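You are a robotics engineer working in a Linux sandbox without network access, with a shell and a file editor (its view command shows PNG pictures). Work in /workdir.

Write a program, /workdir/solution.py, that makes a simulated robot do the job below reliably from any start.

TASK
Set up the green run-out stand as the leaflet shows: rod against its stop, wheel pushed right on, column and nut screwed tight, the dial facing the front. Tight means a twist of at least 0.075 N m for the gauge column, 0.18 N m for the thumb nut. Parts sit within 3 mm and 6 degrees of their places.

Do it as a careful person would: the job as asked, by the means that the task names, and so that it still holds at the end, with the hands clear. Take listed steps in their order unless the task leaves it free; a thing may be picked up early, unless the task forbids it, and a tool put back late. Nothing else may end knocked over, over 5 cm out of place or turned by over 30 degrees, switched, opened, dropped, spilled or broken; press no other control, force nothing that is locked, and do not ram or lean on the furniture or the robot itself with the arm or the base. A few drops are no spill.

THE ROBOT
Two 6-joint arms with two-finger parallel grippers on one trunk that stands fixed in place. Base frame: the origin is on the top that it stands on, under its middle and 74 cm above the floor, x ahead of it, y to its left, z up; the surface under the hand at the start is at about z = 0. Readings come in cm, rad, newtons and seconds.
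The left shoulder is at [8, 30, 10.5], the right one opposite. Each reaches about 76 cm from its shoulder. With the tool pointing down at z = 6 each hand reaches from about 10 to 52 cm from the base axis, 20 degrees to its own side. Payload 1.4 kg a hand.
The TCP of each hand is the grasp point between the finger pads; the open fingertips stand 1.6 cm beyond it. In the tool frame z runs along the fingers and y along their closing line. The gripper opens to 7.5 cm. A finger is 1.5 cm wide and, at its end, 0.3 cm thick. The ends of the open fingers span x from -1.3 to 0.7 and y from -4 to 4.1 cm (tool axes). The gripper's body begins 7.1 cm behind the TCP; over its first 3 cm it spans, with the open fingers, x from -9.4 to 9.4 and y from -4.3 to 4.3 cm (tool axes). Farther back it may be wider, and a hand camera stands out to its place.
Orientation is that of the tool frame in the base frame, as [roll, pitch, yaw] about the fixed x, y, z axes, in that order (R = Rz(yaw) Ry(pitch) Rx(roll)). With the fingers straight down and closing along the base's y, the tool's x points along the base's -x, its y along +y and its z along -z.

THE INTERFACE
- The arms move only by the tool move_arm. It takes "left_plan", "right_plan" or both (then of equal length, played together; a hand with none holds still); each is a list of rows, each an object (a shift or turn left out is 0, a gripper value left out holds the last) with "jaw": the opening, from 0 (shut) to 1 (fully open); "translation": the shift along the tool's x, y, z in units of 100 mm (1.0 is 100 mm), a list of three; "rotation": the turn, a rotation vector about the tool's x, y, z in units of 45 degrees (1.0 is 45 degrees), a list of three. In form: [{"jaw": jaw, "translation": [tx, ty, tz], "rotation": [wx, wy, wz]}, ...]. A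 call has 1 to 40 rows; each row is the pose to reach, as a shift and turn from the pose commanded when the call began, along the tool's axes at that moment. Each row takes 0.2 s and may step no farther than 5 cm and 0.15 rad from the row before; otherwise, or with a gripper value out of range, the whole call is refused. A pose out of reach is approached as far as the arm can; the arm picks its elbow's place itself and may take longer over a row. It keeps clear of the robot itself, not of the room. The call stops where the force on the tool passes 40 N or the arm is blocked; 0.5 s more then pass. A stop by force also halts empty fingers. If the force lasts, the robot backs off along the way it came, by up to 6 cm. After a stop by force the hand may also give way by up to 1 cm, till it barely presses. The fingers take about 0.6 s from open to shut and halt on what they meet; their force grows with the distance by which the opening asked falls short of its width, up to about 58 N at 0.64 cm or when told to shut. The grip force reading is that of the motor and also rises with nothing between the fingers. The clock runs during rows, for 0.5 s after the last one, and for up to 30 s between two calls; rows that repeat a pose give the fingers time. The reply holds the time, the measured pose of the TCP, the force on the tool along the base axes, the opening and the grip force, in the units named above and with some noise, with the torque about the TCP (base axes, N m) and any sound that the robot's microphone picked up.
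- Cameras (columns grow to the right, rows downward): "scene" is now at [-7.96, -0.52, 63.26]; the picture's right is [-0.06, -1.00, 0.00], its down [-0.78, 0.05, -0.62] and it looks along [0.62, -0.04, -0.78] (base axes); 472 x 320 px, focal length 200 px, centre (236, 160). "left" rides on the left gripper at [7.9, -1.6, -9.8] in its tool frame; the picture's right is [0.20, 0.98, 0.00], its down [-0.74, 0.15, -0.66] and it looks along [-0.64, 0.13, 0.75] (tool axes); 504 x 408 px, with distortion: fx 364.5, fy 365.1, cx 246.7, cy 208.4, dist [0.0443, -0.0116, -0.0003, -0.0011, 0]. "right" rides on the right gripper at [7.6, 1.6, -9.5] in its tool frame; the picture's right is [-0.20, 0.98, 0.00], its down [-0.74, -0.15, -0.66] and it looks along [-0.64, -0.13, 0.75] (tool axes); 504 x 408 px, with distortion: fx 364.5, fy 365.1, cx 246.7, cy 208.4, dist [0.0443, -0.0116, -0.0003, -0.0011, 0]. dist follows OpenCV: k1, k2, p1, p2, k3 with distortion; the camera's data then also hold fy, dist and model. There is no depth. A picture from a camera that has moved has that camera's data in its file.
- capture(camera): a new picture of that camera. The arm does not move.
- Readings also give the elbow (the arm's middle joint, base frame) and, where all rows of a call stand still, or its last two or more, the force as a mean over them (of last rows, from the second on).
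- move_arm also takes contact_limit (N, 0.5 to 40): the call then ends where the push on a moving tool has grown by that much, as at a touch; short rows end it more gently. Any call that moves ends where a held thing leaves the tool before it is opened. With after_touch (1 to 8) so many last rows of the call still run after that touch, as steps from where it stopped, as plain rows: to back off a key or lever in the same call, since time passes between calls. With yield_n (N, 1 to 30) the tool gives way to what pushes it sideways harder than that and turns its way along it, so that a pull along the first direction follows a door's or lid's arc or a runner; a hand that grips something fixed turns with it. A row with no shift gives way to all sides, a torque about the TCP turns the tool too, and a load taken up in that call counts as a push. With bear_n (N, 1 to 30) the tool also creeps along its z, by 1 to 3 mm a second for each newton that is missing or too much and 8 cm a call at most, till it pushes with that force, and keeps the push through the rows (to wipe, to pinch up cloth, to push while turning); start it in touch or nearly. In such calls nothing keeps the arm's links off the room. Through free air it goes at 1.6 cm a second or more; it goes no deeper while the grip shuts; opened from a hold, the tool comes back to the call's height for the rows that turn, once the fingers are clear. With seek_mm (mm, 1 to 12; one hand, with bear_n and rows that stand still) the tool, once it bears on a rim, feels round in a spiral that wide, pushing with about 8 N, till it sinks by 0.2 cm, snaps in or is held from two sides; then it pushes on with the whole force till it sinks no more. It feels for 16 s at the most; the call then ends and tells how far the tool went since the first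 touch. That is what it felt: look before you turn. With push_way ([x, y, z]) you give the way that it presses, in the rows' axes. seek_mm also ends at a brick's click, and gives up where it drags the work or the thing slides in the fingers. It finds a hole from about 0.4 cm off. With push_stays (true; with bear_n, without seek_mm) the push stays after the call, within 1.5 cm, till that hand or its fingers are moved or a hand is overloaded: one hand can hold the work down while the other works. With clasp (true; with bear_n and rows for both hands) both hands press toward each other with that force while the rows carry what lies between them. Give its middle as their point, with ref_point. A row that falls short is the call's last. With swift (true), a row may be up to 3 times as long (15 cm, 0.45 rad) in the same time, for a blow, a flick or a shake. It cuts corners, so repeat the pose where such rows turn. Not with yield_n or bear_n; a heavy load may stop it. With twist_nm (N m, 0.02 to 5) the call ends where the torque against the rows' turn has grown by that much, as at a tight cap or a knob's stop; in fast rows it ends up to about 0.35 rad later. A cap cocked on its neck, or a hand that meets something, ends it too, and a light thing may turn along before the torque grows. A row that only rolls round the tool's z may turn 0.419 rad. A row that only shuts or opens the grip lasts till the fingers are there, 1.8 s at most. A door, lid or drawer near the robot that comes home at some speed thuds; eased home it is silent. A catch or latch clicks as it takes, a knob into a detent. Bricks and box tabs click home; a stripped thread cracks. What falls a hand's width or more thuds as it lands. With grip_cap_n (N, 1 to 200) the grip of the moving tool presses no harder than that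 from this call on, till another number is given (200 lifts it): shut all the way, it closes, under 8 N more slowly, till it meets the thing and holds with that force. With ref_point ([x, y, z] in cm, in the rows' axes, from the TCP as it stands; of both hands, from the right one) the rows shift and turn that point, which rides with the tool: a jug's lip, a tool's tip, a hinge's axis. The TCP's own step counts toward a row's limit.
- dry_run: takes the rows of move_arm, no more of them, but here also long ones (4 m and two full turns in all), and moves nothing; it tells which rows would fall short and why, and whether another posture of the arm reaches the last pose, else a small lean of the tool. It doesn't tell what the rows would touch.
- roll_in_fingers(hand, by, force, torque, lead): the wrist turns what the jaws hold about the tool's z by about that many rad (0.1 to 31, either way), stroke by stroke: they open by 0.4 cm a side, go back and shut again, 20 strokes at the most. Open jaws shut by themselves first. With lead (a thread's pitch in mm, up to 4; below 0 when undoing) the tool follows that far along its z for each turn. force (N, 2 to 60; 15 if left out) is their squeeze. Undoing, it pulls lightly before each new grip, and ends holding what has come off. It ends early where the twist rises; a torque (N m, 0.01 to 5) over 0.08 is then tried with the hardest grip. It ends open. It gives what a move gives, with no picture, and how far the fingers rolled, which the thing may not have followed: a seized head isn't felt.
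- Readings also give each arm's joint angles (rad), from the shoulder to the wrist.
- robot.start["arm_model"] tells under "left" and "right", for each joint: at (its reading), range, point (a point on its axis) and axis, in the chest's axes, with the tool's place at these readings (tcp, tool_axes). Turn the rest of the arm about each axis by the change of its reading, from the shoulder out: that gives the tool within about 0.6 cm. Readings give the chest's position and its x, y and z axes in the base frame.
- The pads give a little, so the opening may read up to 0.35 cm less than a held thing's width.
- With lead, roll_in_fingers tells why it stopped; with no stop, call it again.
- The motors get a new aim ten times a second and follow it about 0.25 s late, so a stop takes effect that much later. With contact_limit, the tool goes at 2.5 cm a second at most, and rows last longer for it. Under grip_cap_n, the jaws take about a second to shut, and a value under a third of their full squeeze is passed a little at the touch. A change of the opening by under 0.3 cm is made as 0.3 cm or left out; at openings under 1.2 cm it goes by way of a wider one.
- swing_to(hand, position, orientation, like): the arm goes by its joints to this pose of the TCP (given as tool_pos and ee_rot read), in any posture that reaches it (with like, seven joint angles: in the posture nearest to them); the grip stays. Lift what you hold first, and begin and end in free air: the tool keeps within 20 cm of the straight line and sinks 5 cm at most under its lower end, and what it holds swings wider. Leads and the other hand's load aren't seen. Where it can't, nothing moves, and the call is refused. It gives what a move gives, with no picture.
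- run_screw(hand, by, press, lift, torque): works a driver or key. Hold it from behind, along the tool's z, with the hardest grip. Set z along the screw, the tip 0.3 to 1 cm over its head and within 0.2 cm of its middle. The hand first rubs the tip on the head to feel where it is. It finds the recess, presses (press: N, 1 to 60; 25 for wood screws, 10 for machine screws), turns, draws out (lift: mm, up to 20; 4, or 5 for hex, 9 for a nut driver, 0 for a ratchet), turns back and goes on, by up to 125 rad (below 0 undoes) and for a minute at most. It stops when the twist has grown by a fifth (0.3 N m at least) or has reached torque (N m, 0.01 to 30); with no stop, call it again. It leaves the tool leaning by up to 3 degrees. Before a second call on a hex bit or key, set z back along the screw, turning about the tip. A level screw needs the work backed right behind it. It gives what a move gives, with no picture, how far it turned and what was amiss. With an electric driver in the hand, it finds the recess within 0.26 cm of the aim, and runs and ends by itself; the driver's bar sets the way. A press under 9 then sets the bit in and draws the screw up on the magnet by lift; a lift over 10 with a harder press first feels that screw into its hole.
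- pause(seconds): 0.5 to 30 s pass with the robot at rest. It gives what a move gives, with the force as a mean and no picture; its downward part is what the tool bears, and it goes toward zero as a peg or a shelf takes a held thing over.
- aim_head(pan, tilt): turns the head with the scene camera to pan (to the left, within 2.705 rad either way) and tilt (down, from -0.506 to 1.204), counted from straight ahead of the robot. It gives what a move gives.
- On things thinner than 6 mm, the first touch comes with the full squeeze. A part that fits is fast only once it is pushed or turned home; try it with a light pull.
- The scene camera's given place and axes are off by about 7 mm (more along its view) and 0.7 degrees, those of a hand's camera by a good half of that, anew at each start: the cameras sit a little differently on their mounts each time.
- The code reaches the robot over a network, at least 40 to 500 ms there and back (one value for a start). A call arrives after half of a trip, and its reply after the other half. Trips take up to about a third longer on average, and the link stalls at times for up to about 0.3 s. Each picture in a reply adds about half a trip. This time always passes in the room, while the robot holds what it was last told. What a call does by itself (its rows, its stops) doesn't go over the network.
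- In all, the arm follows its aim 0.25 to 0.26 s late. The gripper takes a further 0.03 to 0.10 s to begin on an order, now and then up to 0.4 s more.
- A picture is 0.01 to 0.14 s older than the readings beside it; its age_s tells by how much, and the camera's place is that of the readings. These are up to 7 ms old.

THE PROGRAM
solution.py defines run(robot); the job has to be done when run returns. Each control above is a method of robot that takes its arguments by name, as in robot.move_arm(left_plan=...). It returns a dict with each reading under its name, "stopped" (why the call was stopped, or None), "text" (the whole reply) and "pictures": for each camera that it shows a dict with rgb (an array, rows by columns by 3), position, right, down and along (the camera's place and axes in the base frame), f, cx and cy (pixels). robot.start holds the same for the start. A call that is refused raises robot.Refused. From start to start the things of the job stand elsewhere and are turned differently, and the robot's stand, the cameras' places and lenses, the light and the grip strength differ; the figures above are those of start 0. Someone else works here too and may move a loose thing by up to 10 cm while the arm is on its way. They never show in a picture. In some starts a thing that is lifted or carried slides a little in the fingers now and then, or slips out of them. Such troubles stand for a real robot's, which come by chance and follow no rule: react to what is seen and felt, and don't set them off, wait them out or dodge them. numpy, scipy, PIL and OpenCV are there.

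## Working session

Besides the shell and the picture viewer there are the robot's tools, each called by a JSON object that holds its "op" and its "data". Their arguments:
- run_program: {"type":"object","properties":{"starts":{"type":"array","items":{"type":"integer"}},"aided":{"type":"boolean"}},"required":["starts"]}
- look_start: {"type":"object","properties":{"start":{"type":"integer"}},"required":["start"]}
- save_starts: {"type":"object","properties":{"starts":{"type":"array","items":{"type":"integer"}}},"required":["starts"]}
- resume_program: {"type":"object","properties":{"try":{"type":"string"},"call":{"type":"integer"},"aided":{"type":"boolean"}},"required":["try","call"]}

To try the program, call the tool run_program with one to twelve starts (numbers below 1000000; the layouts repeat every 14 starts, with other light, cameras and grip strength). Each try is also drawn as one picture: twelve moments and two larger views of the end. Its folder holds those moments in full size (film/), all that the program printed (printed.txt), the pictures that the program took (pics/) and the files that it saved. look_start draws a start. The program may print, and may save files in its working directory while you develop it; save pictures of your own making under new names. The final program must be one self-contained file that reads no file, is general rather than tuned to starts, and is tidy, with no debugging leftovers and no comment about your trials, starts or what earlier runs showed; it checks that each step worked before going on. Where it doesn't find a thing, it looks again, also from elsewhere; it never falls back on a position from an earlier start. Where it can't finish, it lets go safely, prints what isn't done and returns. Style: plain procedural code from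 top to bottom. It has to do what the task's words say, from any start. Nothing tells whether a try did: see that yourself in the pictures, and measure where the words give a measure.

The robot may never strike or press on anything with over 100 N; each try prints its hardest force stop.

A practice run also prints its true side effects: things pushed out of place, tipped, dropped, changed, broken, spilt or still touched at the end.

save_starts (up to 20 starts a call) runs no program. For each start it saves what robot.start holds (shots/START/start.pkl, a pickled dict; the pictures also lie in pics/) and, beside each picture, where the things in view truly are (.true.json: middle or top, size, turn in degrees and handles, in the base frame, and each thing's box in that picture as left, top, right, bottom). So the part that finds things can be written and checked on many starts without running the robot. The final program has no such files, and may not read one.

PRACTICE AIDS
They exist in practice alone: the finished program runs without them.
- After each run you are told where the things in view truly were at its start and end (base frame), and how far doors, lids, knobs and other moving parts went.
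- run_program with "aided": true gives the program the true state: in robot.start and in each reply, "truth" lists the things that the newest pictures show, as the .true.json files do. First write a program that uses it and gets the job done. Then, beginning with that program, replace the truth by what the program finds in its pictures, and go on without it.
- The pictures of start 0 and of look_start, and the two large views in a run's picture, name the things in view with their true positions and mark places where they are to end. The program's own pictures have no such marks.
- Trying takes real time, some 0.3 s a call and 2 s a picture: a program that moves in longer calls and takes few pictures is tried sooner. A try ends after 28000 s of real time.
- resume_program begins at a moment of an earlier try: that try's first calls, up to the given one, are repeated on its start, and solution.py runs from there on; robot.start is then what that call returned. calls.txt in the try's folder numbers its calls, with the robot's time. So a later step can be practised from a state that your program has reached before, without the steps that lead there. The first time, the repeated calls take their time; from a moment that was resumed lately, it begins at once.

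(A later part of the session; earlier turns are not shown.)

```bash
cd /workdir && cat src/s8b_handle.py
```

```text
# ---------------------------------------------------------------- looking at parts

CAMERA_SPREAD = np.array([0.3, 0.3, 0.3, 0.006, 0.006, 0.006])  # how far a camera may be from where the joints put it


def marks(name, pose=None):
    """A few points on a thing."""
    hull = KIND[name]["hull"]
    return apply(WHERE[name] if pose is None else pose, hull[::len(hull) // 40 + 1])


def insight(shot, name):
    """The share of a part that a shot shows, and the information that it gives on its pose against the stand."""
    bodies, seen, centre = screens(shot, (name,)), inv(shot["camera"]), at(*marks(name).mean(0))
    noise = np.eye(6) / 100
    for each, known in ((name, 0.001), ("stand", 4)):
        points, pixels, normals = outline(shot, KIND[each]["form"], seen @ WHERE[each], bodies)
        moved = project(shot, apply(seen @ centre @ twist(1e-4 * np.eye(6)) @ inv(centre) @ WHERE[each], points))
        rows = ((moved - pixels) * normals).sum(2) / 1e-4 * CAMERA_SPREAD[:, None]
        noise = noise + np.linalg.inv(rows @ rows.T / 9 + known * np.eye(6))
    return in_sight(shot, marks(name), bodies).mean(), np.linalg.inv(noise)


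def face(hand, name, shots, near, steep=0.5, lowest=11.5):
    """Take a camera to where it adds most to what some shots tell of a part; whether it got there."""
    set_errors(hand, ARM[hand]["errors"])
    known, offers = np.eye(6) / 4 + sum(insight(shot, name)[1] for shot in shots), []
    near += 5 * (name == "rod")
    for far, askew in ((9, 0), (22, 0.2), (36, 0.4)):
        for q in viewpoints(hand, marks(name).mean(0), near, near + far, steep, lowest, OPEN, askew):
            share, information = insight(pretend(hand, q, ARM[hand]["shot"], OPEN), name)
            if share > 0.25:
                worth = np.linalg.slogdet(known + information)[1] / 2 + 3 * share
                offers.append((worth - 0.12 * length(q - ARM[hand]["q"]), q))
        if len(offers) > 40:
            break
    return any(travel(hand, q, jaw=OPEN) for _, q in sorted(offers, key=lambda offer: -offer[0])[:5])


def anchor(shot, without=()):
    """Fix a shot's camera on the stand and the parts in place, as far as they show, and trim the arm to it."""
    seen = inv(shot["camera"])
    terms = [(shot, KIND[name]["form"], lambda x, pose=seen @ WHERE[name]: inv(twist(x)) @ pose, screens(shot, (name,)))
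             for name in ["stand"] + DONE if name not in without]
    steps = np.r_[np.zeros((1, 6)), RANDOM.normal(0, 1, (700, 6)) * CAMERA_SPREAD]
    scores, counts = zip(*[agreement(shot, form, place(steps), bodies, 2) for _, form, place, bodies in terms])
    start = steps[(np.dot(counts, scores) - 0.3 * length(steps / CAMERA_SPREAD) ** 2).argmax()]
    x, _, good, counts = fit(terms, CAMERA_SPREAD / 2, (5, 4, 3, 2), start)
    DEV.say("anchor", shot["hand"], x, good, counts)  #dev
    if good.sum() > max(40, 0.55 * counts.sum()):
        shot["camera"] = shot["camera"] @ twist(x)
        ARM[shot["hand"]]["foot"] = shot["camera"] @ seen @ ARM[shot["hand"]]["foot"]
    return shot


def close_shots(name, near):
    """Two shots of the place where a thing was last seen, by the nearer hand if it can."""
    shots = []
    for hand in sorted(SIDE, key=lambda hand: length(ARM[hand]["base"][:3, 3] - marks(name).mean(0))):
        if len(shots) < 2:
            park(OTHER[hand])
        while len(shots) < 2 and face(hand, name, shots, near):
            shots.append(anchor(snap(hand), (name,)))
    return shots


def recognise(name, shots):
    """The best fit of a part about where it was left, and how well its edges match. Over its seat it may have sunk."""
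    views = best_views(name, shots, marks(name), 5)
    if not views:
        return 0, WHERE[name]
    if engaged(name, 1.0, 3.0):
        goal, way = goal_of(name)
        sunk = at(*np.outer(np.arange(0, PART[name]["depth"] + 2, 0.1), way).T) @ spun(name, goal, WHERE[name])
        poses = [refine(name, views, pose, 0.15) for pose in (WHERE[name], sunk[match(name, views, sunk, 1.5).argmax()])]
        pose = max(poses, key=lambda pose: match(name, views, pose[None], 0)[0])
        if name == "dial":
            pose = max(pose, refine(name, views, pose @ turn(Z, np.pi), 0.15), key=lambda pose: likeness(name, views, pose))
    else:
        pose = identify(name, shots, [rested(name, WHERE[name], 0.2)])[1]
    return match(name, views, pose[None], 0)[0], pose


def follow(name, shots):
    """Notice in some shots, if they show it, that a loose part has been moved a little way."""
    points = marks(name)
    if any(covers(shot, points, screens(shot, (name,))).mean() > 0.7 for shot in shots):
        if recognise(name, shots)[0] < 0.4 * KIND[name]["sure"]:
            score, pose = detect(name, shots, points.mean(0)[:2], 12, 3)
            DEV.say("follow", name, score, pose is not None and untwist(pose))  #dev
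            if score > 0.8 * KIND[name]["sure"]:
                WHERE[name] = pose


def look(name):
    """Find a part anew: where it was, else round there, else anywhere on the table."""
    enough = 0.72 * KIND[name]["sure"]
    for reach in (14, 25, 100, 100, 100):
        shots, score, pose, middle = [], 0, None, (0, 0)
        if name in WHERE:
            shots, middle = close_shots(name, 19), marks(name).mean(0)[:2]
            for other in loose(name):
                follow(other, shots)
            score, pose = recognise(name, shots)
            DEV.say("look", name, score, untwist(pose), misfit(name, pose, WHERE[name]))  #dev
            if score > enough + 0.12:
                WHERE[name] = pose
                return
            shots += close_shots(name, 33) if reach > 14 else []
        if reach > 25 or name not in WHERE:
            reach = 100
            for hand in SIDE:
                park(OTHER[hand])
                sweep(hand, shots, table_points(), 12)
        other, found = detect(name, shots, middle, reach)
        DEV.say("search", name, reach, other, found is not None and untwist(found))  #dev
        if score > max(enough, other - 0.05):
            WHERE[name] = pose
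            return
        if other > max(0.8 * enough, score + 0.05):
            WHERE[name] = found
    raise Trouble(f"the {name} is nowhere to be seen")


def slides(name, views, pose, grip):
    """The likeliest ways, each unlike the others, in which a part may have slid and tilted between the pads."""
    radius = length(apply(grip, KIND[name]["hull"])[:, ::2]).max()
    cells = 0.15 * np.r_[0:11, -10:0]
    steps = np.array([grid(cells, [0], cells, [0], [tilt], [0]) for tilt in np.arange(-7, 8) * min(0.07, 0.3 / radius)])
    scores = np.concatenate([match(name, views, pose @ twist(some) @ grip, 3) for some in steps])
    steps = steps.reshape(-1, 6)
    sized = steps * (1, 1, 1, 0, radius / 1.5, 0)
    scores -= 0.03 * length(sized)
    for _ in range(5):
        best = scores.argmax()
        scores[length(sized - sized[best]) < 0.4] = -1
        near = twist(steps[best] + RANDOM.normal(0, 1, (500, 6)) * (0.1, 0.05, 0.1, 0.005, 0.15 / radius, 0.005)) @ grip
        yield near[match(name, views, pose @ near, 1.5).argmax()]


def measure(hand):
    """Find how a part sits in the fingers, with the other camera too if that watches; gives its likeness."""
    arm, name = ARM[hand], ARM[hand]["holds"]
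    shots = [anchor(snap(each)) for each in [hand] + [OTHER[hand]] * arm["watched"]]
    views, pose, found = [(shot, screens(shot, (name,))) for shot in shots], tool(hand), []
    for grip in [arm["grip"], *slides(name, views, pose, arm["grip"])]:
        terms = [(shot, KIND[name]["form"], lambda x, seen=inv(shot["camera"]) @ pose: seen @ twist(x) @ grip, bodies)
                 for shot, bodies in views]
        spread = np.array([0.2, 0.05, 0.2, 0.01, 0.05, 0.01]) * (1 if arm["watched"] else 0.3)
        grip = twist(fit(terms, spread, (4, 3, 2, 2))[0]) @ grip
        score, (shift, angle) = match(name, views, (pose @ grip)[None], 0)[0], misfit(name, grip, arm["grip"])
        found.append((score - (0.05 if arm["watched"] else 0.2) * (shift + 3 * angle), score, grip))
        DEV.say("measure", name, score, untwist(grip @ inv(arm["grip"])))  #dev
    _, score, arm["grip"] = max(found, key=lambda each: each[0])
    WHERE[name] = pose @ arm["grip"]
    DEV.say("held", name, untwist(WHERE[name]))  #dev
    return score


# ---------------------------------------------------------------- picking up and putting down

def reach(hand, poses, jaw=None):
    """Take the tool to the first of some poses, with the other arm out of the way of them all."""
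    set_errors(hand, ARM[hand]["errors"])
    ARM[hand]["booked"] = list(joints_for(hand, np.array(poses)))
    park(OTHER[hand])
    if not travel(hand, ARM[hand]["booked"][0], jaw):
        raise Trouble(f"the {hand} arm finds no free way")


def shut(hand, name):
    """Shut the fingers and check that they hold the part."""
    arm = ARM[hand]
    set_jaw(hand, 0)
    DEV.say("gripped", name, arm["opening"], arm["width"])  #dev
    if abs(arm["opening"] - arm["width"] + 0.15) > 0.4:
        raise Trouble(f"the fingers did not close on the {name}")
    arm["holds"] = name


def pick(name, step):
    """Take a part as planned and lift it, unless it is already on its pin."""
    hand, grip, width = step["hand"], PART[name]["grips"][step["grip"]], PART[name]["widths"][step["grip"]]
    arm, pose, lift = ARM[hand], step["tool"], not engaged(name)
    approach = inv(pose) @ likest(name, rested(name, WHERE[name]), pose @ grip)
    reach(hand, [pose @ at(0, 0, -STAND_OFF), pose], min(width + SPARE, OPEN))
    shot = anchor(snap(hand), (name,))
    views, seen = [(shot, screens(shot, (name,)))], rested(name, WHERE[name], 0.2)
    if in_sight(shot, marks(name), views[0][1]).mean() > 0.2:
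        seen = refine(name, views, seen, 0.2, level=True)
        score, (shift, angle) = match(name, views, seen[None], 0)[0], misfit(name, seen, WHERE[name])
        DEV.say("stand-off", name, score, shift, angle, untwist(seen))  #dev
        if score < 0.55 * KIND[name]["sure"] or shift > 0.9 or angle > 0.2:
            raise Trouble(f"the {name} is not where it was")
    WHERE[name] = likest(name, seen, pose @ approach)
    pose = WHERE[name] @ inv(approach)
    arm.update(width=width, source=WHERE[name], close=True, watched=False)
    settle(hand, pose @ at(0, 0, -2.8), 0.15)
    settle(hand, pose, 0.1, 0.7)
    shut(hand, name)
    arm["grip"] = twist(untwist(inv(tool(hand)) @ pose) * (1, 0, 1, 0, 1, 0)) @ grip
    WHERE[name] = tool(hand) @ arm["grip"]
    if lift:
        settle(hand, at(*LIFT) @ pose, 0.6, 0.7)


def release(hand):
    """Open the fingers and draw them back."""
    arm = ARM[hand]
    pose = tool(hand)
    drive(hand, list(np.linspace(arm["aim"], arm["q"], 6)[1:]), pressing=True)
    arm["holds"] = None
    set_jaw(hand, min(arm["width"] + SPARE, OPEN))
    arm["aim"] = arm["q"]
    arm.update(booked=[], close=False)
    glide(hand, pose @ at(0, 0, -STAND_OFF), 0.7)


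def held(hand):
    return ARM[hand]["grip"][None], np.array([ARM[hand]["width"]])


def hover(hand, name):
    """Hold a part just off its seat and measure it there with both cameras; gives its pose when seated."""
    arm, (goal, way) = ARM[hand], goal_of(name)
    if engaged(name):
        goal = spun(name, goal, WHERE[name])
    else:
        costs, (pose,) = seat_options(hand, name, np.zeros(1), held(hand))
        if costs[0] == np.inf:
            raise Trouble(f"the {name} cannot be put in place as it is held")
        goal = spun(name, goal, pose @ arm["grip"])
        reach(hand, [at(*way * (PART[name]["depth"] + 1.5)) @ pose, pose, pose @ at(0, 0, -STAND_OFF)])
    shots = [pretend(hand, arm["q"], arm["shot"])]
    arm["watched"] = face(OTHER[hand], name, shots, 17, 0.25, 7)
    if measure(hand) < 0.5 * KIND[name]["sure"]:
        raise Trouble(f"the {name} has shifted in the fingers")
    return goal


def height_of(hand, goal, way):
    return (WHERE[ARM[hand]["holds"]] - goal)[:3, 3] @ way


def lower(hand, goal, way, depth):
    """Lower a held part on its way to a goal till it is stopped; gives the height at which that is.

    While the part is more than depth from the goal, what the joints lag is made up for.
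    """
    arm = ARM[hand]
    seated, bias, waits = goal @ inv(arm["grip"]), np.zeros(6), 3
    asked = height = height_of(hand, goal, way)
    while asked > -0.7 and height - asked < 0.7:
        astray = length((WHERE[arm["holds"]] - goal)[:3, 3] - way * height)
        step = np.clip(abs(height - depth) / 2, 0.35, 1)
        if depth + 0.1 < height < depth + 0.55 and astray > 0.07 and waits:
            step, waits = 0.03, waits - 1
        heights = np.linspace(asked, asked - step, 4)[1:]
        drive(hand, list(joints_for(hand, at(*np.outer(heights, way).T) @ seated) + bias), pressing=True)
        asked, height = heights[-1], height_of(hand, goal, way)
        DEV.say("lower", asked, height, WHERE[arm["holds"]][:3, 3] - goal[:3, 3], untwist(WHERE[arm["holds"]] @ inv(goal))[3:])  #dev
        if height > depth + 0.1:
            bias += 0.6 * (joints_for(hand, at(*way * height) @ seated) - arm["q"])
    return height


def press(hand, goal, way, least):
    """Slowly push a held part home, keeping it straight, with more and more force but at least some; gives its height."""
    arm, bias, force = ARM[hand], np.zeros(6), 0
    height = height_of(hand, goal, way)
    while force < least or (height > 0.1 and force < 30):
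        force += 1.5 + force / 6
        q = joints_for(hand, at(*way * height) @ goal @ inv(arm["grip"]))
        bias += 0.5 * (q - arm["q"])
        aim = q + bias + strain(hand, q, WHERE[arm["holds"]][:3, 3], -way * force)
        lag = untwist(inv(tool(hand)) @ tool_at(hand, aim))
        if length(lag[:3]) > 6.5 or length(lag[3:]) > 0.27:
            break
        if drive(hand, list(np.linspace(arm["aim"], aim, 13)[1:]), pressing=True)["stopped"]:
            break
        height = height_of(hand, goal, way)
        DEV.say("press", force, height, WHERE[arm["holds"]][:3, 3] - goal[:3, 3], untwist(WHERE[arm["holds"]] @ inv(goal))[3:], bias)  #dev
    return height


def insert(hand, name):
    """Put a held part on its seat, or on its thread. The rod is laid down short of its stop and then pushed."""
    arm, way, depth = ARM[hand], goal_of(name)[1], PART[name]["depth"]
    seat = hover(hand, name)
    goal = at(0, -0.55) @ seat if name == "rod" else seat
    for attempt in range(5):
        if attempt or not engaged(name):
            settle(hand, at(*way * (depth + 1.2)) @ goal @ inv(arm["grip"]), 0.15)
        if attempt:
            measure(hand)
        height = lower(hand, goal, way, depth)
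        DEV.say("inserted", name, attempt, height)  #dev
        if height < depth - 0.4 and PART[name]["screwed"]:
            return
        if height < depth - 0.15 and not PART[name]["screwed"]:
            height = press(hand, goal, way, 7 if name == "wheel" else 0)
        if height < 0.2:
            if name == "rod":
                press(hand, seat, -Y, 2)
            return
    glide(hand, at(*way * (depth + 2)) @ goal @ inv(arm["grip"]), 0.7)
    raise Trouble(f"the {name} does not go in")


def draw_back(hand):
    """Slide the held rod along its vees and leave it clear of the stop's socket."""
    seat = likest("rod", goal_of("rod")[0], WHERE["rod"])
    settle(hand, at(0, -2.2, 0.1) @ seat @ inv(ARM[hand]["grip"]), 0.3, 0.3)
    release(hand)


def turning(hand, pose, angles):
    """The joint angles that turn a held part from a pose about the upright through its origin."""
    centre = at(*pose[:3, 3])
    return joints_for(hand, centre @ turn(Z, angles) @ inv(centre) @ pose @ inv(ARM[hand]["grip"]))


def stroke(hand, pose):
    """Clear the other arm away; gives how far a held part can then be turned from a pose, clockwise and back."""
    arm, angles = ARM[hand], np.arange(-100, 101) * 0.05
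    postures = turning(hand, pose, angles)
    free = leeway(hand, postures) > 0.05
    arm["booked"] = list(postures[free][::10])
    park(OTHER[hand])
    free &= clearance(hand, postures, arm["width"] + 1, furniture((arm["holds"],))) > 0.05
    free[1:] &= abs(np.diff(postures, axis=0)).max(1) < 0.15
    return angles[100 - np.cumprod(free[99::-1]).sum()], angles[100 + np.cumprod(free[101:]).sum()]


def swivel(hand):
    """Turn the dial in its hole towards the front, as far as this grip allows."""
    pose, wanted = spun("dial", goal_of("dial")[0], WHERE["dial"]), to_front()
    if abs(wanted[0]) > 0.02:
        possible = np.clip(wanted, *stroke(hand, pose))
        angle = possible[abs(wanted - possible).argmin()]
        DEV.say("swivel", wanted, angle)  #dev
        drive(hand, list(np.linspace(ARM[hand]["aim"], ARM[hand]["q"], 4)[1:]))
        drive(hand, turning(hand, pose, np.linspace(0, angle, int(abs(angle) / 0.08) + 2)[1:]), pressing=True)


def is_tight(twists, least):
    """Whether the last twists exceed those of the easy first turns by some least amount, beyond their scatter."""
    counts = np.arange(1, len(twists) + 1)
    grown = np.array(twists[::-1]) - min(np.median(twists[:45]), 0.09)
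    return grown[:2].min() > 0.7 * least and (np.cumsum(grown) / counts > least + 0.07 / np.sqrt(counts))[1:].any()


def screw(hand, name):
    """Turn a held part that rests on its thread clockwise, stroke by stroke, till it stays hard to turn."""
    arm, goal = ARM[hand], likest(name, goal_of(name)[0], WHERE[name])
    height = height_of(hand, goal, Z)
    last, first = stroke(hand, at(0, 0, height) @ goal)
    DEV.say("stroke", first, last)  #dev
    if first - last < 0.6:
        raise Trouble(f"there is no room to turn the {name}")
    angle, turned, twists, axis, least = 0, 0, [0.08] * 3, inv(tool(hand)) @ goal, PART[name]["screwed"]
    while not is_tight(twists, least):
        pose = at(0, 0, height) @ goal
        if angle - last < 0.1:
            back = turning(hand, pose, np.linspace(angle, first, 12))
            drive(hand, back[[0, 0]], pressing=True)
            arm["holds"] = None
            set_jaw(hand, arm["width"] + 1)
            arm["aim"] = arm["q"]
            drive(hand, back[1:])
            settle(hand, tool_at(hand, back[-1]), 0.12)
            shut(hand, name)
            angle, axis = first, inv(tool(hand)) @ goal
        step = min(0.15 if twists[-1] > 0.12 + least else max(0.3, 1.5 * height), angle - last)
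        path = turning(hand, pose, np.linspace(angle, angle - step, 4)[1:])
        drive(hand, path + strain(hand, path[-1], pose[:3, 3], -2 * Z), pressing=True)
        angle, turned, height = angle - step, turned + step, max(height - step * PITCH / (2 * np.pi), 0)
        lag = untwist(tool(hand) @ inv(tool_at(hand, path[-1])))[5]
        twists.append((2 * STIFFNESS[5] * lag + arm["torque"][2]) / 3)
        astray = length((tool(hand) @ axis - goal)[:2, 3])
        DEV.say("turn", turned, angle, "twist", twists[-1], twists[-1] - np.median(twists), lag, arm["torque"][2], "astray", astray, height, arm["opening"], [DEV.S["truth"].get(name, {}).get(k) for k in ("yaw", "foot_top_z")])  #dev
        if astray > 0.6 and max(twists[-4:]) - np.median(twists) > least:
            break  # it rolls in the fingers, so it is as tight as they can make it
        if astray > 0.6 or turned > 60:
            raise Trouble(f"the {name} does not get tight")
    TIGHT.append(name)


def put_down(hand, name, place):
    """Leave a held part on the table."""
    arm = ARM[hand]
    costs, tools = place_options(hand, name, place, np.zeros(1), held(hand))
    if costs[0] == np.inf:
        raise Trouble(f"the {name} cannot be put down as it is held")
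    goal = tools[0] @ arm["grip"]
    reach(hand, [at(0, 0, 2) @ tools[0], tools[0]])
    measure(hand)
    settle(hand, at(0, 0, 1.5) @ goal @ inv(arm["grip"]), 0.2)
    lower(hand, goal, Z, 0.3)
    release(hand)
    if misfit(name, goal, place)[1] > 0.1:
        WHERE[name] = place


def let_go(hand):
    """Free a hand after trouble. What it holds is left on its pin, on a free spot or where it came from."""
    arm, name = ARM[hand], ARM[hand]["holds"]
    arm["failed"] += [tool_at(hand, q) for q in arm["booked"][:1]]
    places = free_places(name, 24) + [arm["source"]] if name and not engaged(name) else []
    for place in [at(0, 0, z) @ place for z in (0, 0.7, 1.5) for place in places]:
        try:
            if arm["holds"]:
                put_down(hand, name, place)
        except Trouble as trouble:
            DEV.say("let go", trouble)  #dev
            continue
    if arm["close"]:
        release(hand)
    arm["booked"] = []
```

```bash
cd /workdir && cat src/s9_main.py && cat build.py
```

```text
# ---------------------------------------------------------------- the job

def survey():
    """Calibrate the arms and find everything on the table."""
    shots = find_stand()
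    for hand in SIDE:
        learn_arm(hand, shots)
        sweep(hand, shots, table_points(), 10)
        park(hand)
    for attempt in range(2):
        for name in FIXTURES + ("vee", "second vee", "stop", "wheel", "rod", "sleeve", "nut", "dial", "arm", "column"):
            if name not in WHERE:
                score, pose = detect(name, shots)
                DEV.say("found", name, score, pose is not None and untwist(pose))  #dev
                if score > 0.55 * KIND[name]["sure"]:
                    WHERE[name] = pose
        if "leaflet" in WHERE:
            WHERE.pop("unknown", None)
        if attempt or all(name in WHERE for name in FIXTURES + tuple(PART)):
            break
        more = []
        for hand in SIDE:
            sweep(hand, more, table_points(), 10)
            park(hand)
        shots += more
    DEV.keep("survey", shots=shots)  #dev


def loose(but):
    return [name for name in PART if name in WHERE and name not in DONE and name != but]


def touches(name, poses, other, margin):
    """Whether a part at any of some poses comes within a margin of another thing."""
    return gaps(solids(KIND[other]["form"], WHERE[other]), apply(poses, KIND[name]["hull"]), 0).min() < margin


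def lying_on(name):
    """The loose parts that a part would run into if it were lifted."""
    lifted = at(0, 0, np.linspace(1, LIFT[2], 6)) @ WHERE[name]
    return [other for other in loose(name) if touches(name, lifted, other, 0)
            and marks(other)[:, 2].mean() > marks(name)[:, 2].mean()]


def in_the_way(name):
    """The loose parts that lie on the stand, or where a part has to pass to its seat."""
    goal, way = goal_of(name)
    passing = at(*np.outer(np.linspace(0, PART[name]["depth"] + 2, 5), way).T) @ goal
    return [other for other in loose(name) if touches(name, passing, other, 1)
            or (touches(other, WHERE[other], "stand", 0.3) and marks(other)[:, 2].mean() > PLATE)]


def shut_in(name):
    """Whether a loose part can be taken now, but not once the parts before it are in place."""
    now, order = dict(WHERE), list(PART)
    for earlier in order[:order.index(name)]:
        WHERE[earlier] = goal_of(earlier)[0]
    later = min(pick_options(hand, name, order[order.index(name):])[0].min() for hand in SIDE)
    WHERE.clear()
    WHERE.update(now)
    return later == np.inf and min(pick_options(hand, name, order)[0].min() for hand in SIDE) < np.inf


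def in_place(name):
    """Whether a part was last seen in its place; the wheel's is on a rod that is against the stop."""
    goal = PART["rod"]["seat"] @ PART[name]["seat"] if name == "wheel" else goal_of(name)[0]
    shift, angle = misfit(name, WHERE[name], goal)
    DEV.say("in place?", name, shift, angle)  #dev
    return shift < 0.24 and angle < 0.08 and (name in TIGHT or not PART[name]["screwed"])


def check_stop():
    """See that the stop has withstood the pushes on the rod; else put it back, and the rod if that was in place."""
    look("stop")
    if not in_place("stop"):
        print("The stop has left its socket.")
        again = ["stop"] + ["rod"] * ("rod" in DONE)
        DONE[:] = [name for name in DONE if name not in again]
        for name in again:
            move(name)


def install(hand, name):
    """Put a held part in its place, screw or turn it as need be and let go of it."""
    insert(hand, name)
    if PART[name]["screwed"]:
        screw(hand, name)
    if name == "dial":
        swivel(hand)
    release(hand)
    if name in ("rod", "wheel"):
        check_stop()


def move(name, aside=False, waiting=()):
    """Bring a part to its place, or just aside, after whatever hinders that; the waiting parts stay."""
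    DONE[:] = [other for other in DONE if other != name]
    for attempt in range(5 if aside else 12):
        try:
            look(name)
            if not aside and in_place(name):
                DONE.append(name)
                return
            hindering = [] if engaged(name) else lying_on(name) + ([] if aside else in_the_way(name))
            sliding = aside and name == "rod" and engaged(name)
            step = plan(name, aside and not sliding)
            DEV.say("plan", name, aside, hindering, step["cost"], step["hand"], untwist(step["tool"]), step["place"] is not None and untwist(step["place"]))  #dev
            if step["cost"] == np.inf and not hindering:
                hindering = [other for other in loose(name) if touches(name, WHERE[name], other, 2.9)
                             and plan(name, aside, (other,))["cost"] < np.inf]
            hindering = [other for other in hindering if other not in waiting]
            if hindering:
                move(hindering[0], True, (name, *waiting))
                continue
            if step["cost"] == np.inf:
                raise Trouble(f"no hand can get at the {name}")
            pick(name, step)
            if step["place"] is not None:
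                put_down(step["hand"], name, step["place"])
            elif sliding:
                draw_back(step["hand"])
            else:
                install(step["hand"], name)
            if aside:
                return
        except Trouble as trouble:
            print(f"Trying again: {trouble}.")
            DEV.say("trouble", trouble)  #dev
            for hand in SIDE:
                let_go(hand)
    raise Trouble(f"the {name} could not be moved where it should go")


def assemble():
    for name in PART:
        if name in WHERE and name not in DONE and shut_in(name):
            try:
                move(name, True)
            except Trouble as trouble:
                print(f"Going on, though {trouble}.")
    for name in PART:
        if name not in DONE:
            move(name)
            for arm in ARM.values():
                arm["failed"] = []
            DEV.keep(name)  #dev
    check_stop()
    move("wheel")


def run(robot):
    robot = DEV.start(robot, globals())  #dev
    begin(robot)
    try:
        survey()
        assemble()
        print("The stand is set up.")
    except Trouble as trouble:
        print(f"Stopped, as {trouble}. Not done: {', '.join(name for name in PART if name not in DONE)}.")
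    for hand in SIDE:
        try:
            let_go(hand)
            park(hand)
        except Trouble as trouble:
            print(f"The {hand} arm stays where it is, as {trouble}.")
import glob,sys,re
files=sorted(glob.glob('/workdir/src/s*.py'))
for a in sys.argv[1:]:
    if a.endswith('.py'): files.append(a)
src=''.join(open(f).read() for f in files)
if 'final' in sys.argv:
    src=''.join(l for l in src.splitlines(True) if not l.rstrip().endswith('#dev'))
    assert 'DEV' not in src
else:
    src=src.replace('import cv2\n','import sys; sys.path.insert(0,"/workdir/dev"); import devtools as DEV\nimport cv2\n',1)
out='/workdir/lib.py' if 'lib' in sys.argv else '/workdir/solution.py'
open(out,'w').write(src); compile(src,'solution.py','exec'); print(len(src.splitlines()),'lines')
if 'lib' not in sys.argv and 'final' not in sys.argv: open('/workdir/lib.py','w').write(src)
```

```bash
cd /workdir && cat src/s3_parts.py src/s5_motion.py
```

```text
# ---------------------------------------------------------------- the things

PLATE = 2.2
DOWEL = [(0.29, PLATE), (0.29, PLATE + 0.8), (0.17, PLATE + 0.92)]
STAND_OUTLINE = join(slab(4, 9, 16.5, PLATE, 0.2),
                     *[line((3.4 * a, 10 * b, PLATE), (3.4 * b, -10 * a, PLATE), 0.4) for a in (1, -1) for b in (1, -1)])
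STAND = join(STAND_OUTLINE,
             *[lathe(DOWEL, at(x, y), (1,)) for x in (-1.7, 1.7) for y in (-7, 7)],
             lathe([(1.02, PLATE), (1.02, PLATE + 1.53)], at(0, 13.35), (0,)),
             lathe([(0.36, PLATE), (0.36, PLATE + 1.12), (0.26, PLATE + 1.22)], at(7, 0), (1,)),
             lathe([(0.29, PLATE), (0.29, PLATE + 8.9), (0.17, PLATE + 9.1)], at(11.6, 0), (1,)),
             *[join(ring(0.73, 2.25, at(x, y)), shape(solids=[np.r_[circle(0.6, PLATE, 6), circle(0.6, 2.8, 6)]], pose=at(x, y)))
               for x in (-3.9, 11.9) for y in (-15.4, 15.4)])
MAST = lathe([(5.8, 0), (5.8, 5), (4.2, 9), (4.2, 60)])
ARM_PLATE = join(box(-4, 4, -10.5, 10.5, 0, 0.3), box(-3, 3, -3, 3, 0, 6))
FEET = join(*[box(-4, 4, -10.5, 10.5, 0, 6, foot(hand)) for hand in SIDE])  # as the robot's own guard takes them
BEHIND_STAND = box(16, 45, -45, 45, 0, 28)  # kept clear until the leaflet has been found
UPRIGHT = turn(X, np.pi / 2)  # stands a drawing in x and y up into x and z
FLIP = turn(X, np.pi)


def vee(half, height, mouth, apex, thick, pose=SAME, foot=0.0):
    corners = [(half, foot), (half, height), (mouth, height), (0, apex), (-mouth, height), (-half, height), (-half, foot)]
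    return prism(corners, -thick / 2, thick / 2, pose @ UPRIGHT, pieces=([0, 1, 2, 3, 6], [0, 3, 4, 5, 6]))


def frame_lines(y0, y1, v0, v1):
    """A rectangle on the leaflet's sloping face."""
    corners = apply(turn(Y, 0.524), [(0, y0, v0), (0, y1, v0), (0, y1, v1), (0, y0, v1)])
    return join(*[line(corners[i - 1], corners[i], 0.8) for i in range(4)])


def kind(form, colour, middle, skin, rests, step=0.3, twins=(), wobble=0.03, sure=0.5):
    """What is known of a kind of thing.

    Its colour is strongest at middle. The skin lists a colour, points that have it and the way they face.
    Rests are the ways it can lie, step is how finely it is searched for, twins are poses that look alike,
    wobble is how far it may lean, and sure is the likeness that leaves no doubt.
    """
    points = np.concatenate([edges(form, 100 * eye)[0] for eye in np.eye(3) + 0.01])
    hull = points[np.unique((points / 0.5).round(), axis=0, return_index=True)[1]]
    rests = [at(0, 0, -apply(rest, points)[:, 2].min()) @ rest for rest in rests]
    return {"form": form, "hull": hull, "colour": colour, "middle": np.array(middle, float), "skin": skin,
            "rests": rests, "step": step, "twins": twins, "wobble": wobble, "sure": sure}


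FACE = turn(Y, -np.pi / 2)  # from the dial's frame to one whose z leaves its face
VEE = kind(vee(2.8, 4.6, 1.8, 2.8, 2.6), "blue", (0, 0, 2),
           [("blue", grid([-2, -1, 1, 2], [-0.7, 0.7], [0.8, 2.4]), 0 * Z)],
           [SAME, UPRIGHT, turn(Y, np.pi / 2), FLIP], twins=[at(0, 0, 4.6) @ FLIP])
KIND = {
    "stand": {"form": STAND},
    "unknown": {"form": BEHIND_STAND},
    "leaflet": kind(join(shape(solids=[[(x, y, z) for x, z in ((0.2, 0), (15.4, 26.3), (19.3, 0)) for y in (-21, 21)]]),
                         frame_lines(-21, 21, 0.3, 30.3), frame_lines(-19.7, -10.5, 2.2, 7.2),
                         frame_lines(-10.1, 10.1, 1.05, 27.3), frame_lines(-20.2, 20.2, 9.75, 18.55)),
                    "green", (2.35, -15.1, 4.07), [("green", apply(turn(Y, 0.524), grid([0], [-11.5, -13, -17, -18.5], [5.5, 6.5])), 0 * Z)],
                    [SAME], step=0.6, wobble=0.005),
    "cradle": kind(join(slab(0, 6, 10, 1, 0.2), vee(2.4, 3.3, 1.9, 1.4, 2.4, at(-3.2, -4), 1),
                        *[vee(1.03, 3.15, 0.85, 2.3, 1.2, at(3.5, y), 1) for y in (-7, 7)]),
                   "pale", (0, 0, 1), [("pale", grid([-4, 0], [0, 4, 8], [1]), 0 * Z)], [SAME], step=0.7,
                   twins=[turn(Z, np.pi)], wobble=0.005, sure=0.32),
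    "board": kind(join(slab(0, 6.5, 4, 1, 0.2), lathe([(1.05, 1), (1.05, 2.6)], at(-4, 0)), ring(0.6, 2.6, at(-4, 0)),
                       lathe([(0.95, 1), (0.95, 5.6)], at(3.5, 0)), ring(0.45, 5.6, at(3.5, 0))),
                  "pale", (0, 0, 1), [("pale", grid([-5, 0, 5], [-2.7, 2.7], [1]), 0 * Z)], [SAME], step=0.5,
                  twins=[turn(Z, np.pi)], wobble=0.005),
    "vee": VEE,
    "second vee": VEE,
    "stop": kind(lathe([(0.49, 0), (0.49, 1.5), (0.79, 1.5), (0.79, 4.9), (0.63, 5.1)]), "red", (0, 0, 3.3),
                 [("red", grid([0], [0], [2, 2.6, 3.2, 3.8, 4.4]), 0 * Z)], [SAME, FLIP, UPRIGHT]),
    "rod": kind(lathe([(0.6, 0), (0.6, 21.5), (0.4, 21.5), (0.4, 23.8), (0.2, 24)], smooth=(3,)), "black", (0, 0, 22.8),
                [("black", grid([0], [0], [22, 22.5, 23, 23.5]), 0 * Z)], [UPRIGHT], step=0.4, twins=[at(0, 0, 24) @ FLIP], wobble=0.005),
    "wheel": kind(join(lathe([(2, -0.9), (2, 0.9)]), *[ring(radius, z) for radius in (0.52, 0.9) for z in (-0.9, 0.9)]),
                  "black", (0, 0, 0), [("black", circle(1.5, 0, 10), 0 * Z)], [UPRIGHT, SAME]),
    "column": kind(join(lathe([(1.3, 0), (1.3, 2.18), (0.6, 2.18), (0.6, 8.2), (0.38, 8.33), (0.38, 10.2)]), ring(0.4, 0)),
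                   "clutter", (0, 0, 1.5), [], [SAME, turn(X, 1.685)], step=0.35, sure=0.42),
    "sleeve": kind(join(lathe([(1.28, 0), (1.28, 5)]), ring(0.63, 0), ring(0.63, 5)), "yellow", (0, 0, 2.5),
                   [("yellow", np.r_[circle(0.9, 1, 5), circle(0.9, 4, 5)], 0 * Z)], [SAME, UPRIGHT]),
    "arm": kind(join(box(-8.1, 6, -1.1, 1.1, 0, 1.4, step=0.45), *[ring(radius, z, at(x, 0)) for z in (0, 1.4)
                                                          for x, radius in ((-7, 0.42), (0, 0.63), (4.6, 0.34))]),
                "orange", (-1.05, 0, 0.7), [("orange", grid([-7.8, -5, -3, 2, 3.5, 5.5], [-0.6, 0.6], [0.7]), 0 * Z)],
                [SAME, UPRIGHT], step=0.4, twins=[at(-2.1, 0) @ turn(Z, np.pi)], wobble=0.012),
    "nut": kind(join(lathe([(0.87, 0), (0.87, 0.53), (1.39, 0.53), (1.39, 1.57)]), ring(0.48, 0), ring(0.48, 1.57)),
                "yellow", (0, 0, 1.05), [("yellow", circle(0.95, 1.05, 8), 0 * Z)], [SAME, FLIP, UPRIGHT],
                twins=[at(0, 0, 1.57) @ FLIP]),
    "dial": kind(join(lathe([(2.43, -1), (2.6, -0.83), (2.6, 0.88)], FACE), ring(2.66, 1.02, FACE), lathe([(0.28, 2.6), (0.28, 3.4)], smooth=(0,)),
                      lathe([(0.15, -7.45), (0.15, -5.9), (0.39, -5.7), (0.39, -3.2), (0.7, -3.2), (0.7, -2.55)], smooth=(0, 1))),
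                 "black", (0, 0, 0), [(colour, apply(FACE, circle(1.5, z, 8)), -z * X) for colour, z in (("black", -1), ("plain", -1), ("printed", 1))],
                 [FACE, inv(FACE), turn(X, 1.23), turn(X, -1.23)], twins=np.r_[turn(X, around(48)), turn(X, around(48)) @ turn(Z, np.pi)], wobble=0.3),
}
FIXTURES = ("leaflet", "cradle", "board")
HOMES = {"rod": ("cradle", at(3.5, 12, 3.2) @ UPRIGHT), "wheel": ("cradle", at(-3.2, -4, 4.2) @ UPRIGHT)}
WHERE = {}  # the last known pose of every thing
# ---------------------------------------------------------------- moving and looking

LINK = {}  # the robot
STIFFNESS = np.array([80, 80, 80, 15, 10, 10])  # of the joints, in N m per rad


def read_pose(reply, hand):
    return frame(Rotation.from_euler("xyz", reply[hand + "_ee_rot"]).as_matrix(), reply[hand + "_tool_pos"])


def read_camera(picture):
    axes = np.array([picture["right"], picture["down"], picture["along"]]).T
    return frame(Rotation.from_matrix(axes).as_matrix(), picture["position"])


def take_in(reply):
    for hand, arm in ARM.items():
        arm.update(q=solve(hand, inv(foot(hand)) @ read_pose(reply, hand)), opening=reply[hand + "_grip_width"],
                   force=np.array(reply[hand + "_ft_force"]), torque=np.array(reply[hand + "_torque"]))
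        if arm["holds"]:
            WHERE[arm["holds"]] = tool(hand) @ arm["grip"]


def snap(hand):
    """A new shot from the camera of a hand at rest."""
    picture = LINK["robot"].capture(camera=hand)["pictures"][hand]
    shot = {key: picture[key] for key in ("rgb", "f", "cx", "cy")}
    shot.update(fy=picture.get("fy", picture["f"]), dist=picture.get("dist", np.zeros(5)), hand=hand, images={},
                arms={name: (arm["q"], arm["opening"]) for name, arm in ARM.items()},
                camera=tool(hand) @ ARM[hand]["mount"])
    ARM[hand]["shot"] = shot
    DEV.shot(shot)  #dev
    return shot


def drive(hand, path, jaw=None, pressing=False):
    """Play joint angles as rows. Unless pressing, the next move starts from where the arm has got to."""
    arm = ARM[hand]
    path = joint_path(hand, [arm["aim"], *path], 4.2)
    for first in range(0, len(path), 40):
        part = path[first:first + 40]
        steps = untwist(inv(chain(hand, arm["aim"])[-1]) @ chain(hand, part)[-1])
        rows = [{"translation": (step[:3] / 10).tolist(), "rotation": (step[3:] / (np.pi / 4)).tolist()} for step in steps]
        if jaw is not None:
            rows = [dict(row, jaw=float(np.clip(jaw / OPEN, 0, 1))) for row in rows]
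        try:
            reply = LINK["robot"].move_arm(**{hand + "_plan": rows})
        except LINK["robot"].Refused as refusal:
            raise Trouble(f"the {hand} arm refused a move: {refusal}") from refusal
        take_in(reply)
        DEV.moved(hand, part, reply)  #dev
        arm["aim"], name = part[-1], arm["holds"]
        if name and arm["opening"] < 0.2:
            arm.update(holds=None, aim=arm["q"])
            WHERE[name] = at(*tool(hand)[:2, 3]) @ KIND[name]["rests"][0]
            raise Trouble(f"the {name} has slipped out of the fingers")
        if reply["stopped"] or "out of reach" in reply["text"]:
            arm["aim"] = arm["q"]
            return reply
    if not pressing:
        arm["aim"] = arm["q"]
    return reply


def glide(hand, pose, step):
    """Move the tool in a straight line."""
    start = tool_at(hand, ARM[hand]["aim"])
    way = untwist(inv(start) @ pose)
    path = list(joints_for(hand, between(start, pose, int(max(length(way[:3]) / step, length(way[3:]) / 0.1)) + 1)))
    return drive(hand, path + path[-1:])


def settle(hand, pose, within, step=1.5):
    """Move the tool to a pose in free air and take out what the soft joints leave."""
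    for _ in range(4):
        stopped = glide(hand, pose, step)["stopped"]
        miss = untwist(inv(pose) @ tool(hand))
        miss = max(length(miss[:3]), 6 * length(miss[3:]))
        if stopped or miss < within:
            break
    if miss > within + 0.5:
        raise Trouble(f"the {hand} hand is held back")


def strain(hand, q, point, force):
    """How far beyond q the soft joints have to aim for the tool to push at a point with a force."""
    local = apply(inv(tool_at(hand, q)), point)
    return (apply(tool_at(hand, q + 1e-4 * np.eye(6)), local) - point) @ force * 100 / STIFFNESS


def set_jaw(hand, opening):
    drive(hand, [ARM[hand]["aim"]] * 4, jaw=opening, pressing=True)


def body_balls(hand, q, opening, load):
    """Centres and radii of the balls of an arm at many joint angles, with its fingers and its load."""
    centres, radii = arm_balls(hand, q)
    poses = tool_at(hand, q)
    return (np.concatenate([centres, apply(poses, finger_balls(opening)), apply(poses, load)], 1),
            np.r_[radii + 0.5, FINGER_BALLS[:, 3], np.zeros(len(load))])


def spacing(points, sizes, centres, radii):
    """For each of many sets of balls, the least gap to some other balls."""
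    squares = (points ** 2).sum(2)[..., None] - 2 * points @ centres.T + (centres ** 2).sum(1)
    return (np.sqrt(np.maximum(squares, 0)) - sizes[:, None] - radii).min((1, 2))


def guard(hand, q, opening):
    """The room that the robot's own guard, which goes by the readings, leaves a hand at many joint angles."""
    links = [foot(hand) @ link for link in chain(hand, q)]
    palm = np.array(LINK_BALLS[6]) * (1, SIDE[hand], 1, 1)
    points = np.concatenate([apply(links[6], palm[:, :3]), apply(links[6], finger_balls(opening))], 1)
    sizes = np.r_[palm[:, 3], FINGER_BALLS[:, 3] + 0.35]
    rooms = [length(points - apply(links[i], ball[:3])[:, None]) - sizes - ball[3] - 0.7 for i in (0, 1) for ball in LINK_BALLS[i]]
    return np.min([gaps(FEET, points, sizes), *rooms], (0, 2))


def clearance(hand, q, opening, bodies, load=np.zeros((0, 3)), shun="booked"):
    """The room left round an arm at joint angles q, with points of a load in the tool's frame.

    Of the other arm it shuns just the "foot", the "arm" as it stands, or also where that is "booked" to go.
    """
    q = np.atleast_2d(q)
    centres, radii = body_balls(hand, q, opening, load)
    points, sizes, beyond = centres[:, SHOULDER_BALLS:], radii[SHOULDER_BALLS:], SHOULDER_BALLS + len(LINK_BALLS[2])
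    room = np.minimum(np.minimum(gaps(bodies, points, sizes), points[..., 2] - sizes).min(1), guard(hand, q, opening))
    for ball in range(SHOULDER_BALLS):
        room = np.minimum(room, (length(centres[:, beyond:] - centres[:, ball, None]) - radii[beyond:]).min(1) - radii[ball] + 0.5)
    other = ARM[OTHER[hand]]
    for posture in [other["q"], *other["booked"]][:None if shun == "booked" else 1]:
        centres, radii = body_balls(OTHER[hand], posture[None], other["opening"], load_of(OTHER[hand])[::4])
        margins = np.where(np.arange(len(radii)) < len(LINK_BALLS[0]), 0, -99 if shun == "foot" else 2.5)
        room = np.minimum(room, spacing(points, sizes, centres[0], radii + margins))
    return room


def load_of(hand):
    name = ARM[hand]["holds"]
    return apply(ARM[hand]["grip"], KIND[name]["hull"]) if name else np.zeros((0, 3))


def joint_path(hand, stops, step):
    """Joint angles through some stops, so close that the tool moves by less than step between them."""
    path = []
    for start, end in zip(stops, stops[1:]):
        poses = chain(hand, np.linspace(start, end, 9))[-1]
        moves = untwist(inv(poses[:-1]) @ poses[1:])
        count = int(max(8 * length(moves[:, :3]).max(), 240 * length(moves[:, 3:]).max(), 30 * abs(end - start).max()) / step) + 1
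        path += list(np.linspace(start, end, count + 1)[1:])


def route(hand, goal):
    """Stops on a free way to some joint angles; it keeps high, as loose things may have been moved."""
    arm = ARM[hand]
    start, opening, load, bodies = arm["q"], arm["opening"], load_of(hand), furniture((arm["holds"],))
    ends = clearance(hand, [start, goal], opening, bodies, load, "arm")
    if ends[1] < -0.4:
        return None
    lowest = np.r_[load, [(0, 0, 1.6), (-9.4, 0, -6.5), (10, 0, -8.5)]]

    def cost(stops):
        path = np.concatenate([np.linspace(a, b, 7) for a, b in zip(stops, stops[1:])])
        poses = tool_at(hand, path)
        low = np.maximum(11.5 - apply(poses, lowest)[..., 2].min(1), 0)
        return (length(np.diff(path, axis=0)) + 0.02 * length(np.diff(poses[:, :2, 3], axis=0)) * low[1:]).sum()

    def is_free(stops):
        path = joint_path(hand, stops, 2.0)
        away = np.minimum(*[length(path - end) * 5 + min(room, 1) - 0.15 for end, room in zip((start, goal), ends)])
        return (leeway(hand, path).min() > min(leeway(hand, start), 0) - 0.01
                and (clearance(hand, path, opening, bodies, load, "arm") > np.minimum(away, 1.5)).all())

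    def raised(q):
        lifts = [(0, -a, -b, 0, 0, 0) for a, b in ((0.15, 0), (0.3, 0), (0.1, 0.25), (0.3, 0.3))]
        return [[]] + [[np.clip(q + lift, LOW + 0.1, HIGH - 0.1)] for lift in lifts]

    ways = [[start, *a, *b, goal] for a in raised(start) for b in raised(goal)]
    for attempt in range(4):
        for stops in sorted(ways, key=cost):
            if is_free(stops):
                return stops
        ways = []
        for _ in range(30):
            share = np.sort(RANDOM.uniform(0, 1, (1 + attempt, 1)), 0)
            via = start + share * (goal - start) + RANDOM.normal((0, -0.3, -0.1, 0, 0, 0), 0.35, (1 + attempt, 6))
            ways.append([start, *raised(start)[RANDOM.integers(3)], *np.clip(via, LOW + 0.12, HIGH - 0.12),
                         *raised(goal)[RANDOM.integers(3)], goal])
    return None


def travel(hand, goal, jaw=None):
    """Take an arm to some joint angles by a free way; whether it got there."""
    stops = route(hand, goal)
    if stops is None:
        DEV.say("no route", hand, goal)  #dev
        return False
    path = list(joint_path(hand, [ARM[hand]["aim"]] + stops[1:], 3.2 if ARM[hand]["holds"] else 4.0))
    before = ([ARM[hand]["aim"]] + path)[-2]
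    reply = drive(hand, path[:-1] + [before + share * (goal - before) for share in (0.6, 0.9, 1, 1)], jaw=jaw)
    if reply["stopped"]:
        raise Trouble(f"the {hand} arm was stopped on its way: {reply['stopped']}")
    return abs(ARM[hand]["q"] - goal).max() < 0.12


def park(hand):
    """Draw an arm back to its own side, high above the table."""
    for swing in (0.0, -0.4, -0.8, -1.3, 0.4):
        goal = np.array([swing, -0.35, 1.45, 1.3, np.pi / 2, 0])
        room = clearance(hand, goal, ARM[hand]["opening"], furniture((ARM[hand]["holds"],)), load_of(hand))[0]
        if room > 2 and (length(goal - ARM[hand]["q"]) < 0.1 or travel(hand, goal)):
            return


def viewpoints(hand, targets, near, far, steep, lowest, opening=NARROW, askew=0.0, most=60):
    """Random joint angles, in reach and clear of things, from which the camera faces one of some targets.

    The target shows within askew of the spot just past the fingertips, under a slope whose sine is at least steep.
    """
    count, targets = 12000, np.atleast_2d(targets)
    targets = targets[RANDOM.integers(len(targets), size=count)]
    way = targets - ARM[hand]["foot"][:3, 3]
    swing, lean, pitch, spin = RANDOM.uniform((-1.2, -1.1, -0.7, -np.pi), (1.2, 1.1, 1.2, np.pi), (count, 4)).T
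    poses = turn(Z, np.arctan2(way[:, 1], way[:, 0]) + swing) @ turn(X, lean) @ turn(Y, -pitch) @ DOWN @ turn(Z, spin)
    sight = unit((0, -0.27, 1) + RANDOM.uniform(-askew, askew, (count, 3)) * (1, 0.5, 0))
    spot = apply(ARM[hand]["mount"], RANDOM.uniform(near, far, (count, 1)) * sight)
    poses[:, :3, 3] = targets - (poses[:, :3, :3] @ spot[..., None])[..., 0]
    slope = unit((poses @ ARM[hand]["mount"])[:, :3, 3] - targets)[:, 2]
    q = joints_for(hand, poses[(slope > steep) & (poses[:, 2, 3] > lowest)])
    q, free = q[leeway(hand, q) > 0.06], []
    for first in range(0, len(q), 150):
        if len(free) < most:
            free += list(q[first:first + 150][clearance(hand, q[first:first + 150], opening, furniture()) > 2])
    return np.reshape(free[:most], (-1, 6))


def pretend(hand, q, shot, opening=None):
    """What a shot like this one would cover if it were taken at other joint angles."""
    arms = {name: (arm["q"], arm["opening"]) for name, arm in ARM.items()}
    arms[hand] = q, ARM[hand]["opening"] if opening is None else opening
    return dict(shot, hand=hand, arms=arms, camera=tool_at(hand, q) @ ARM[hand]["mount"])
```

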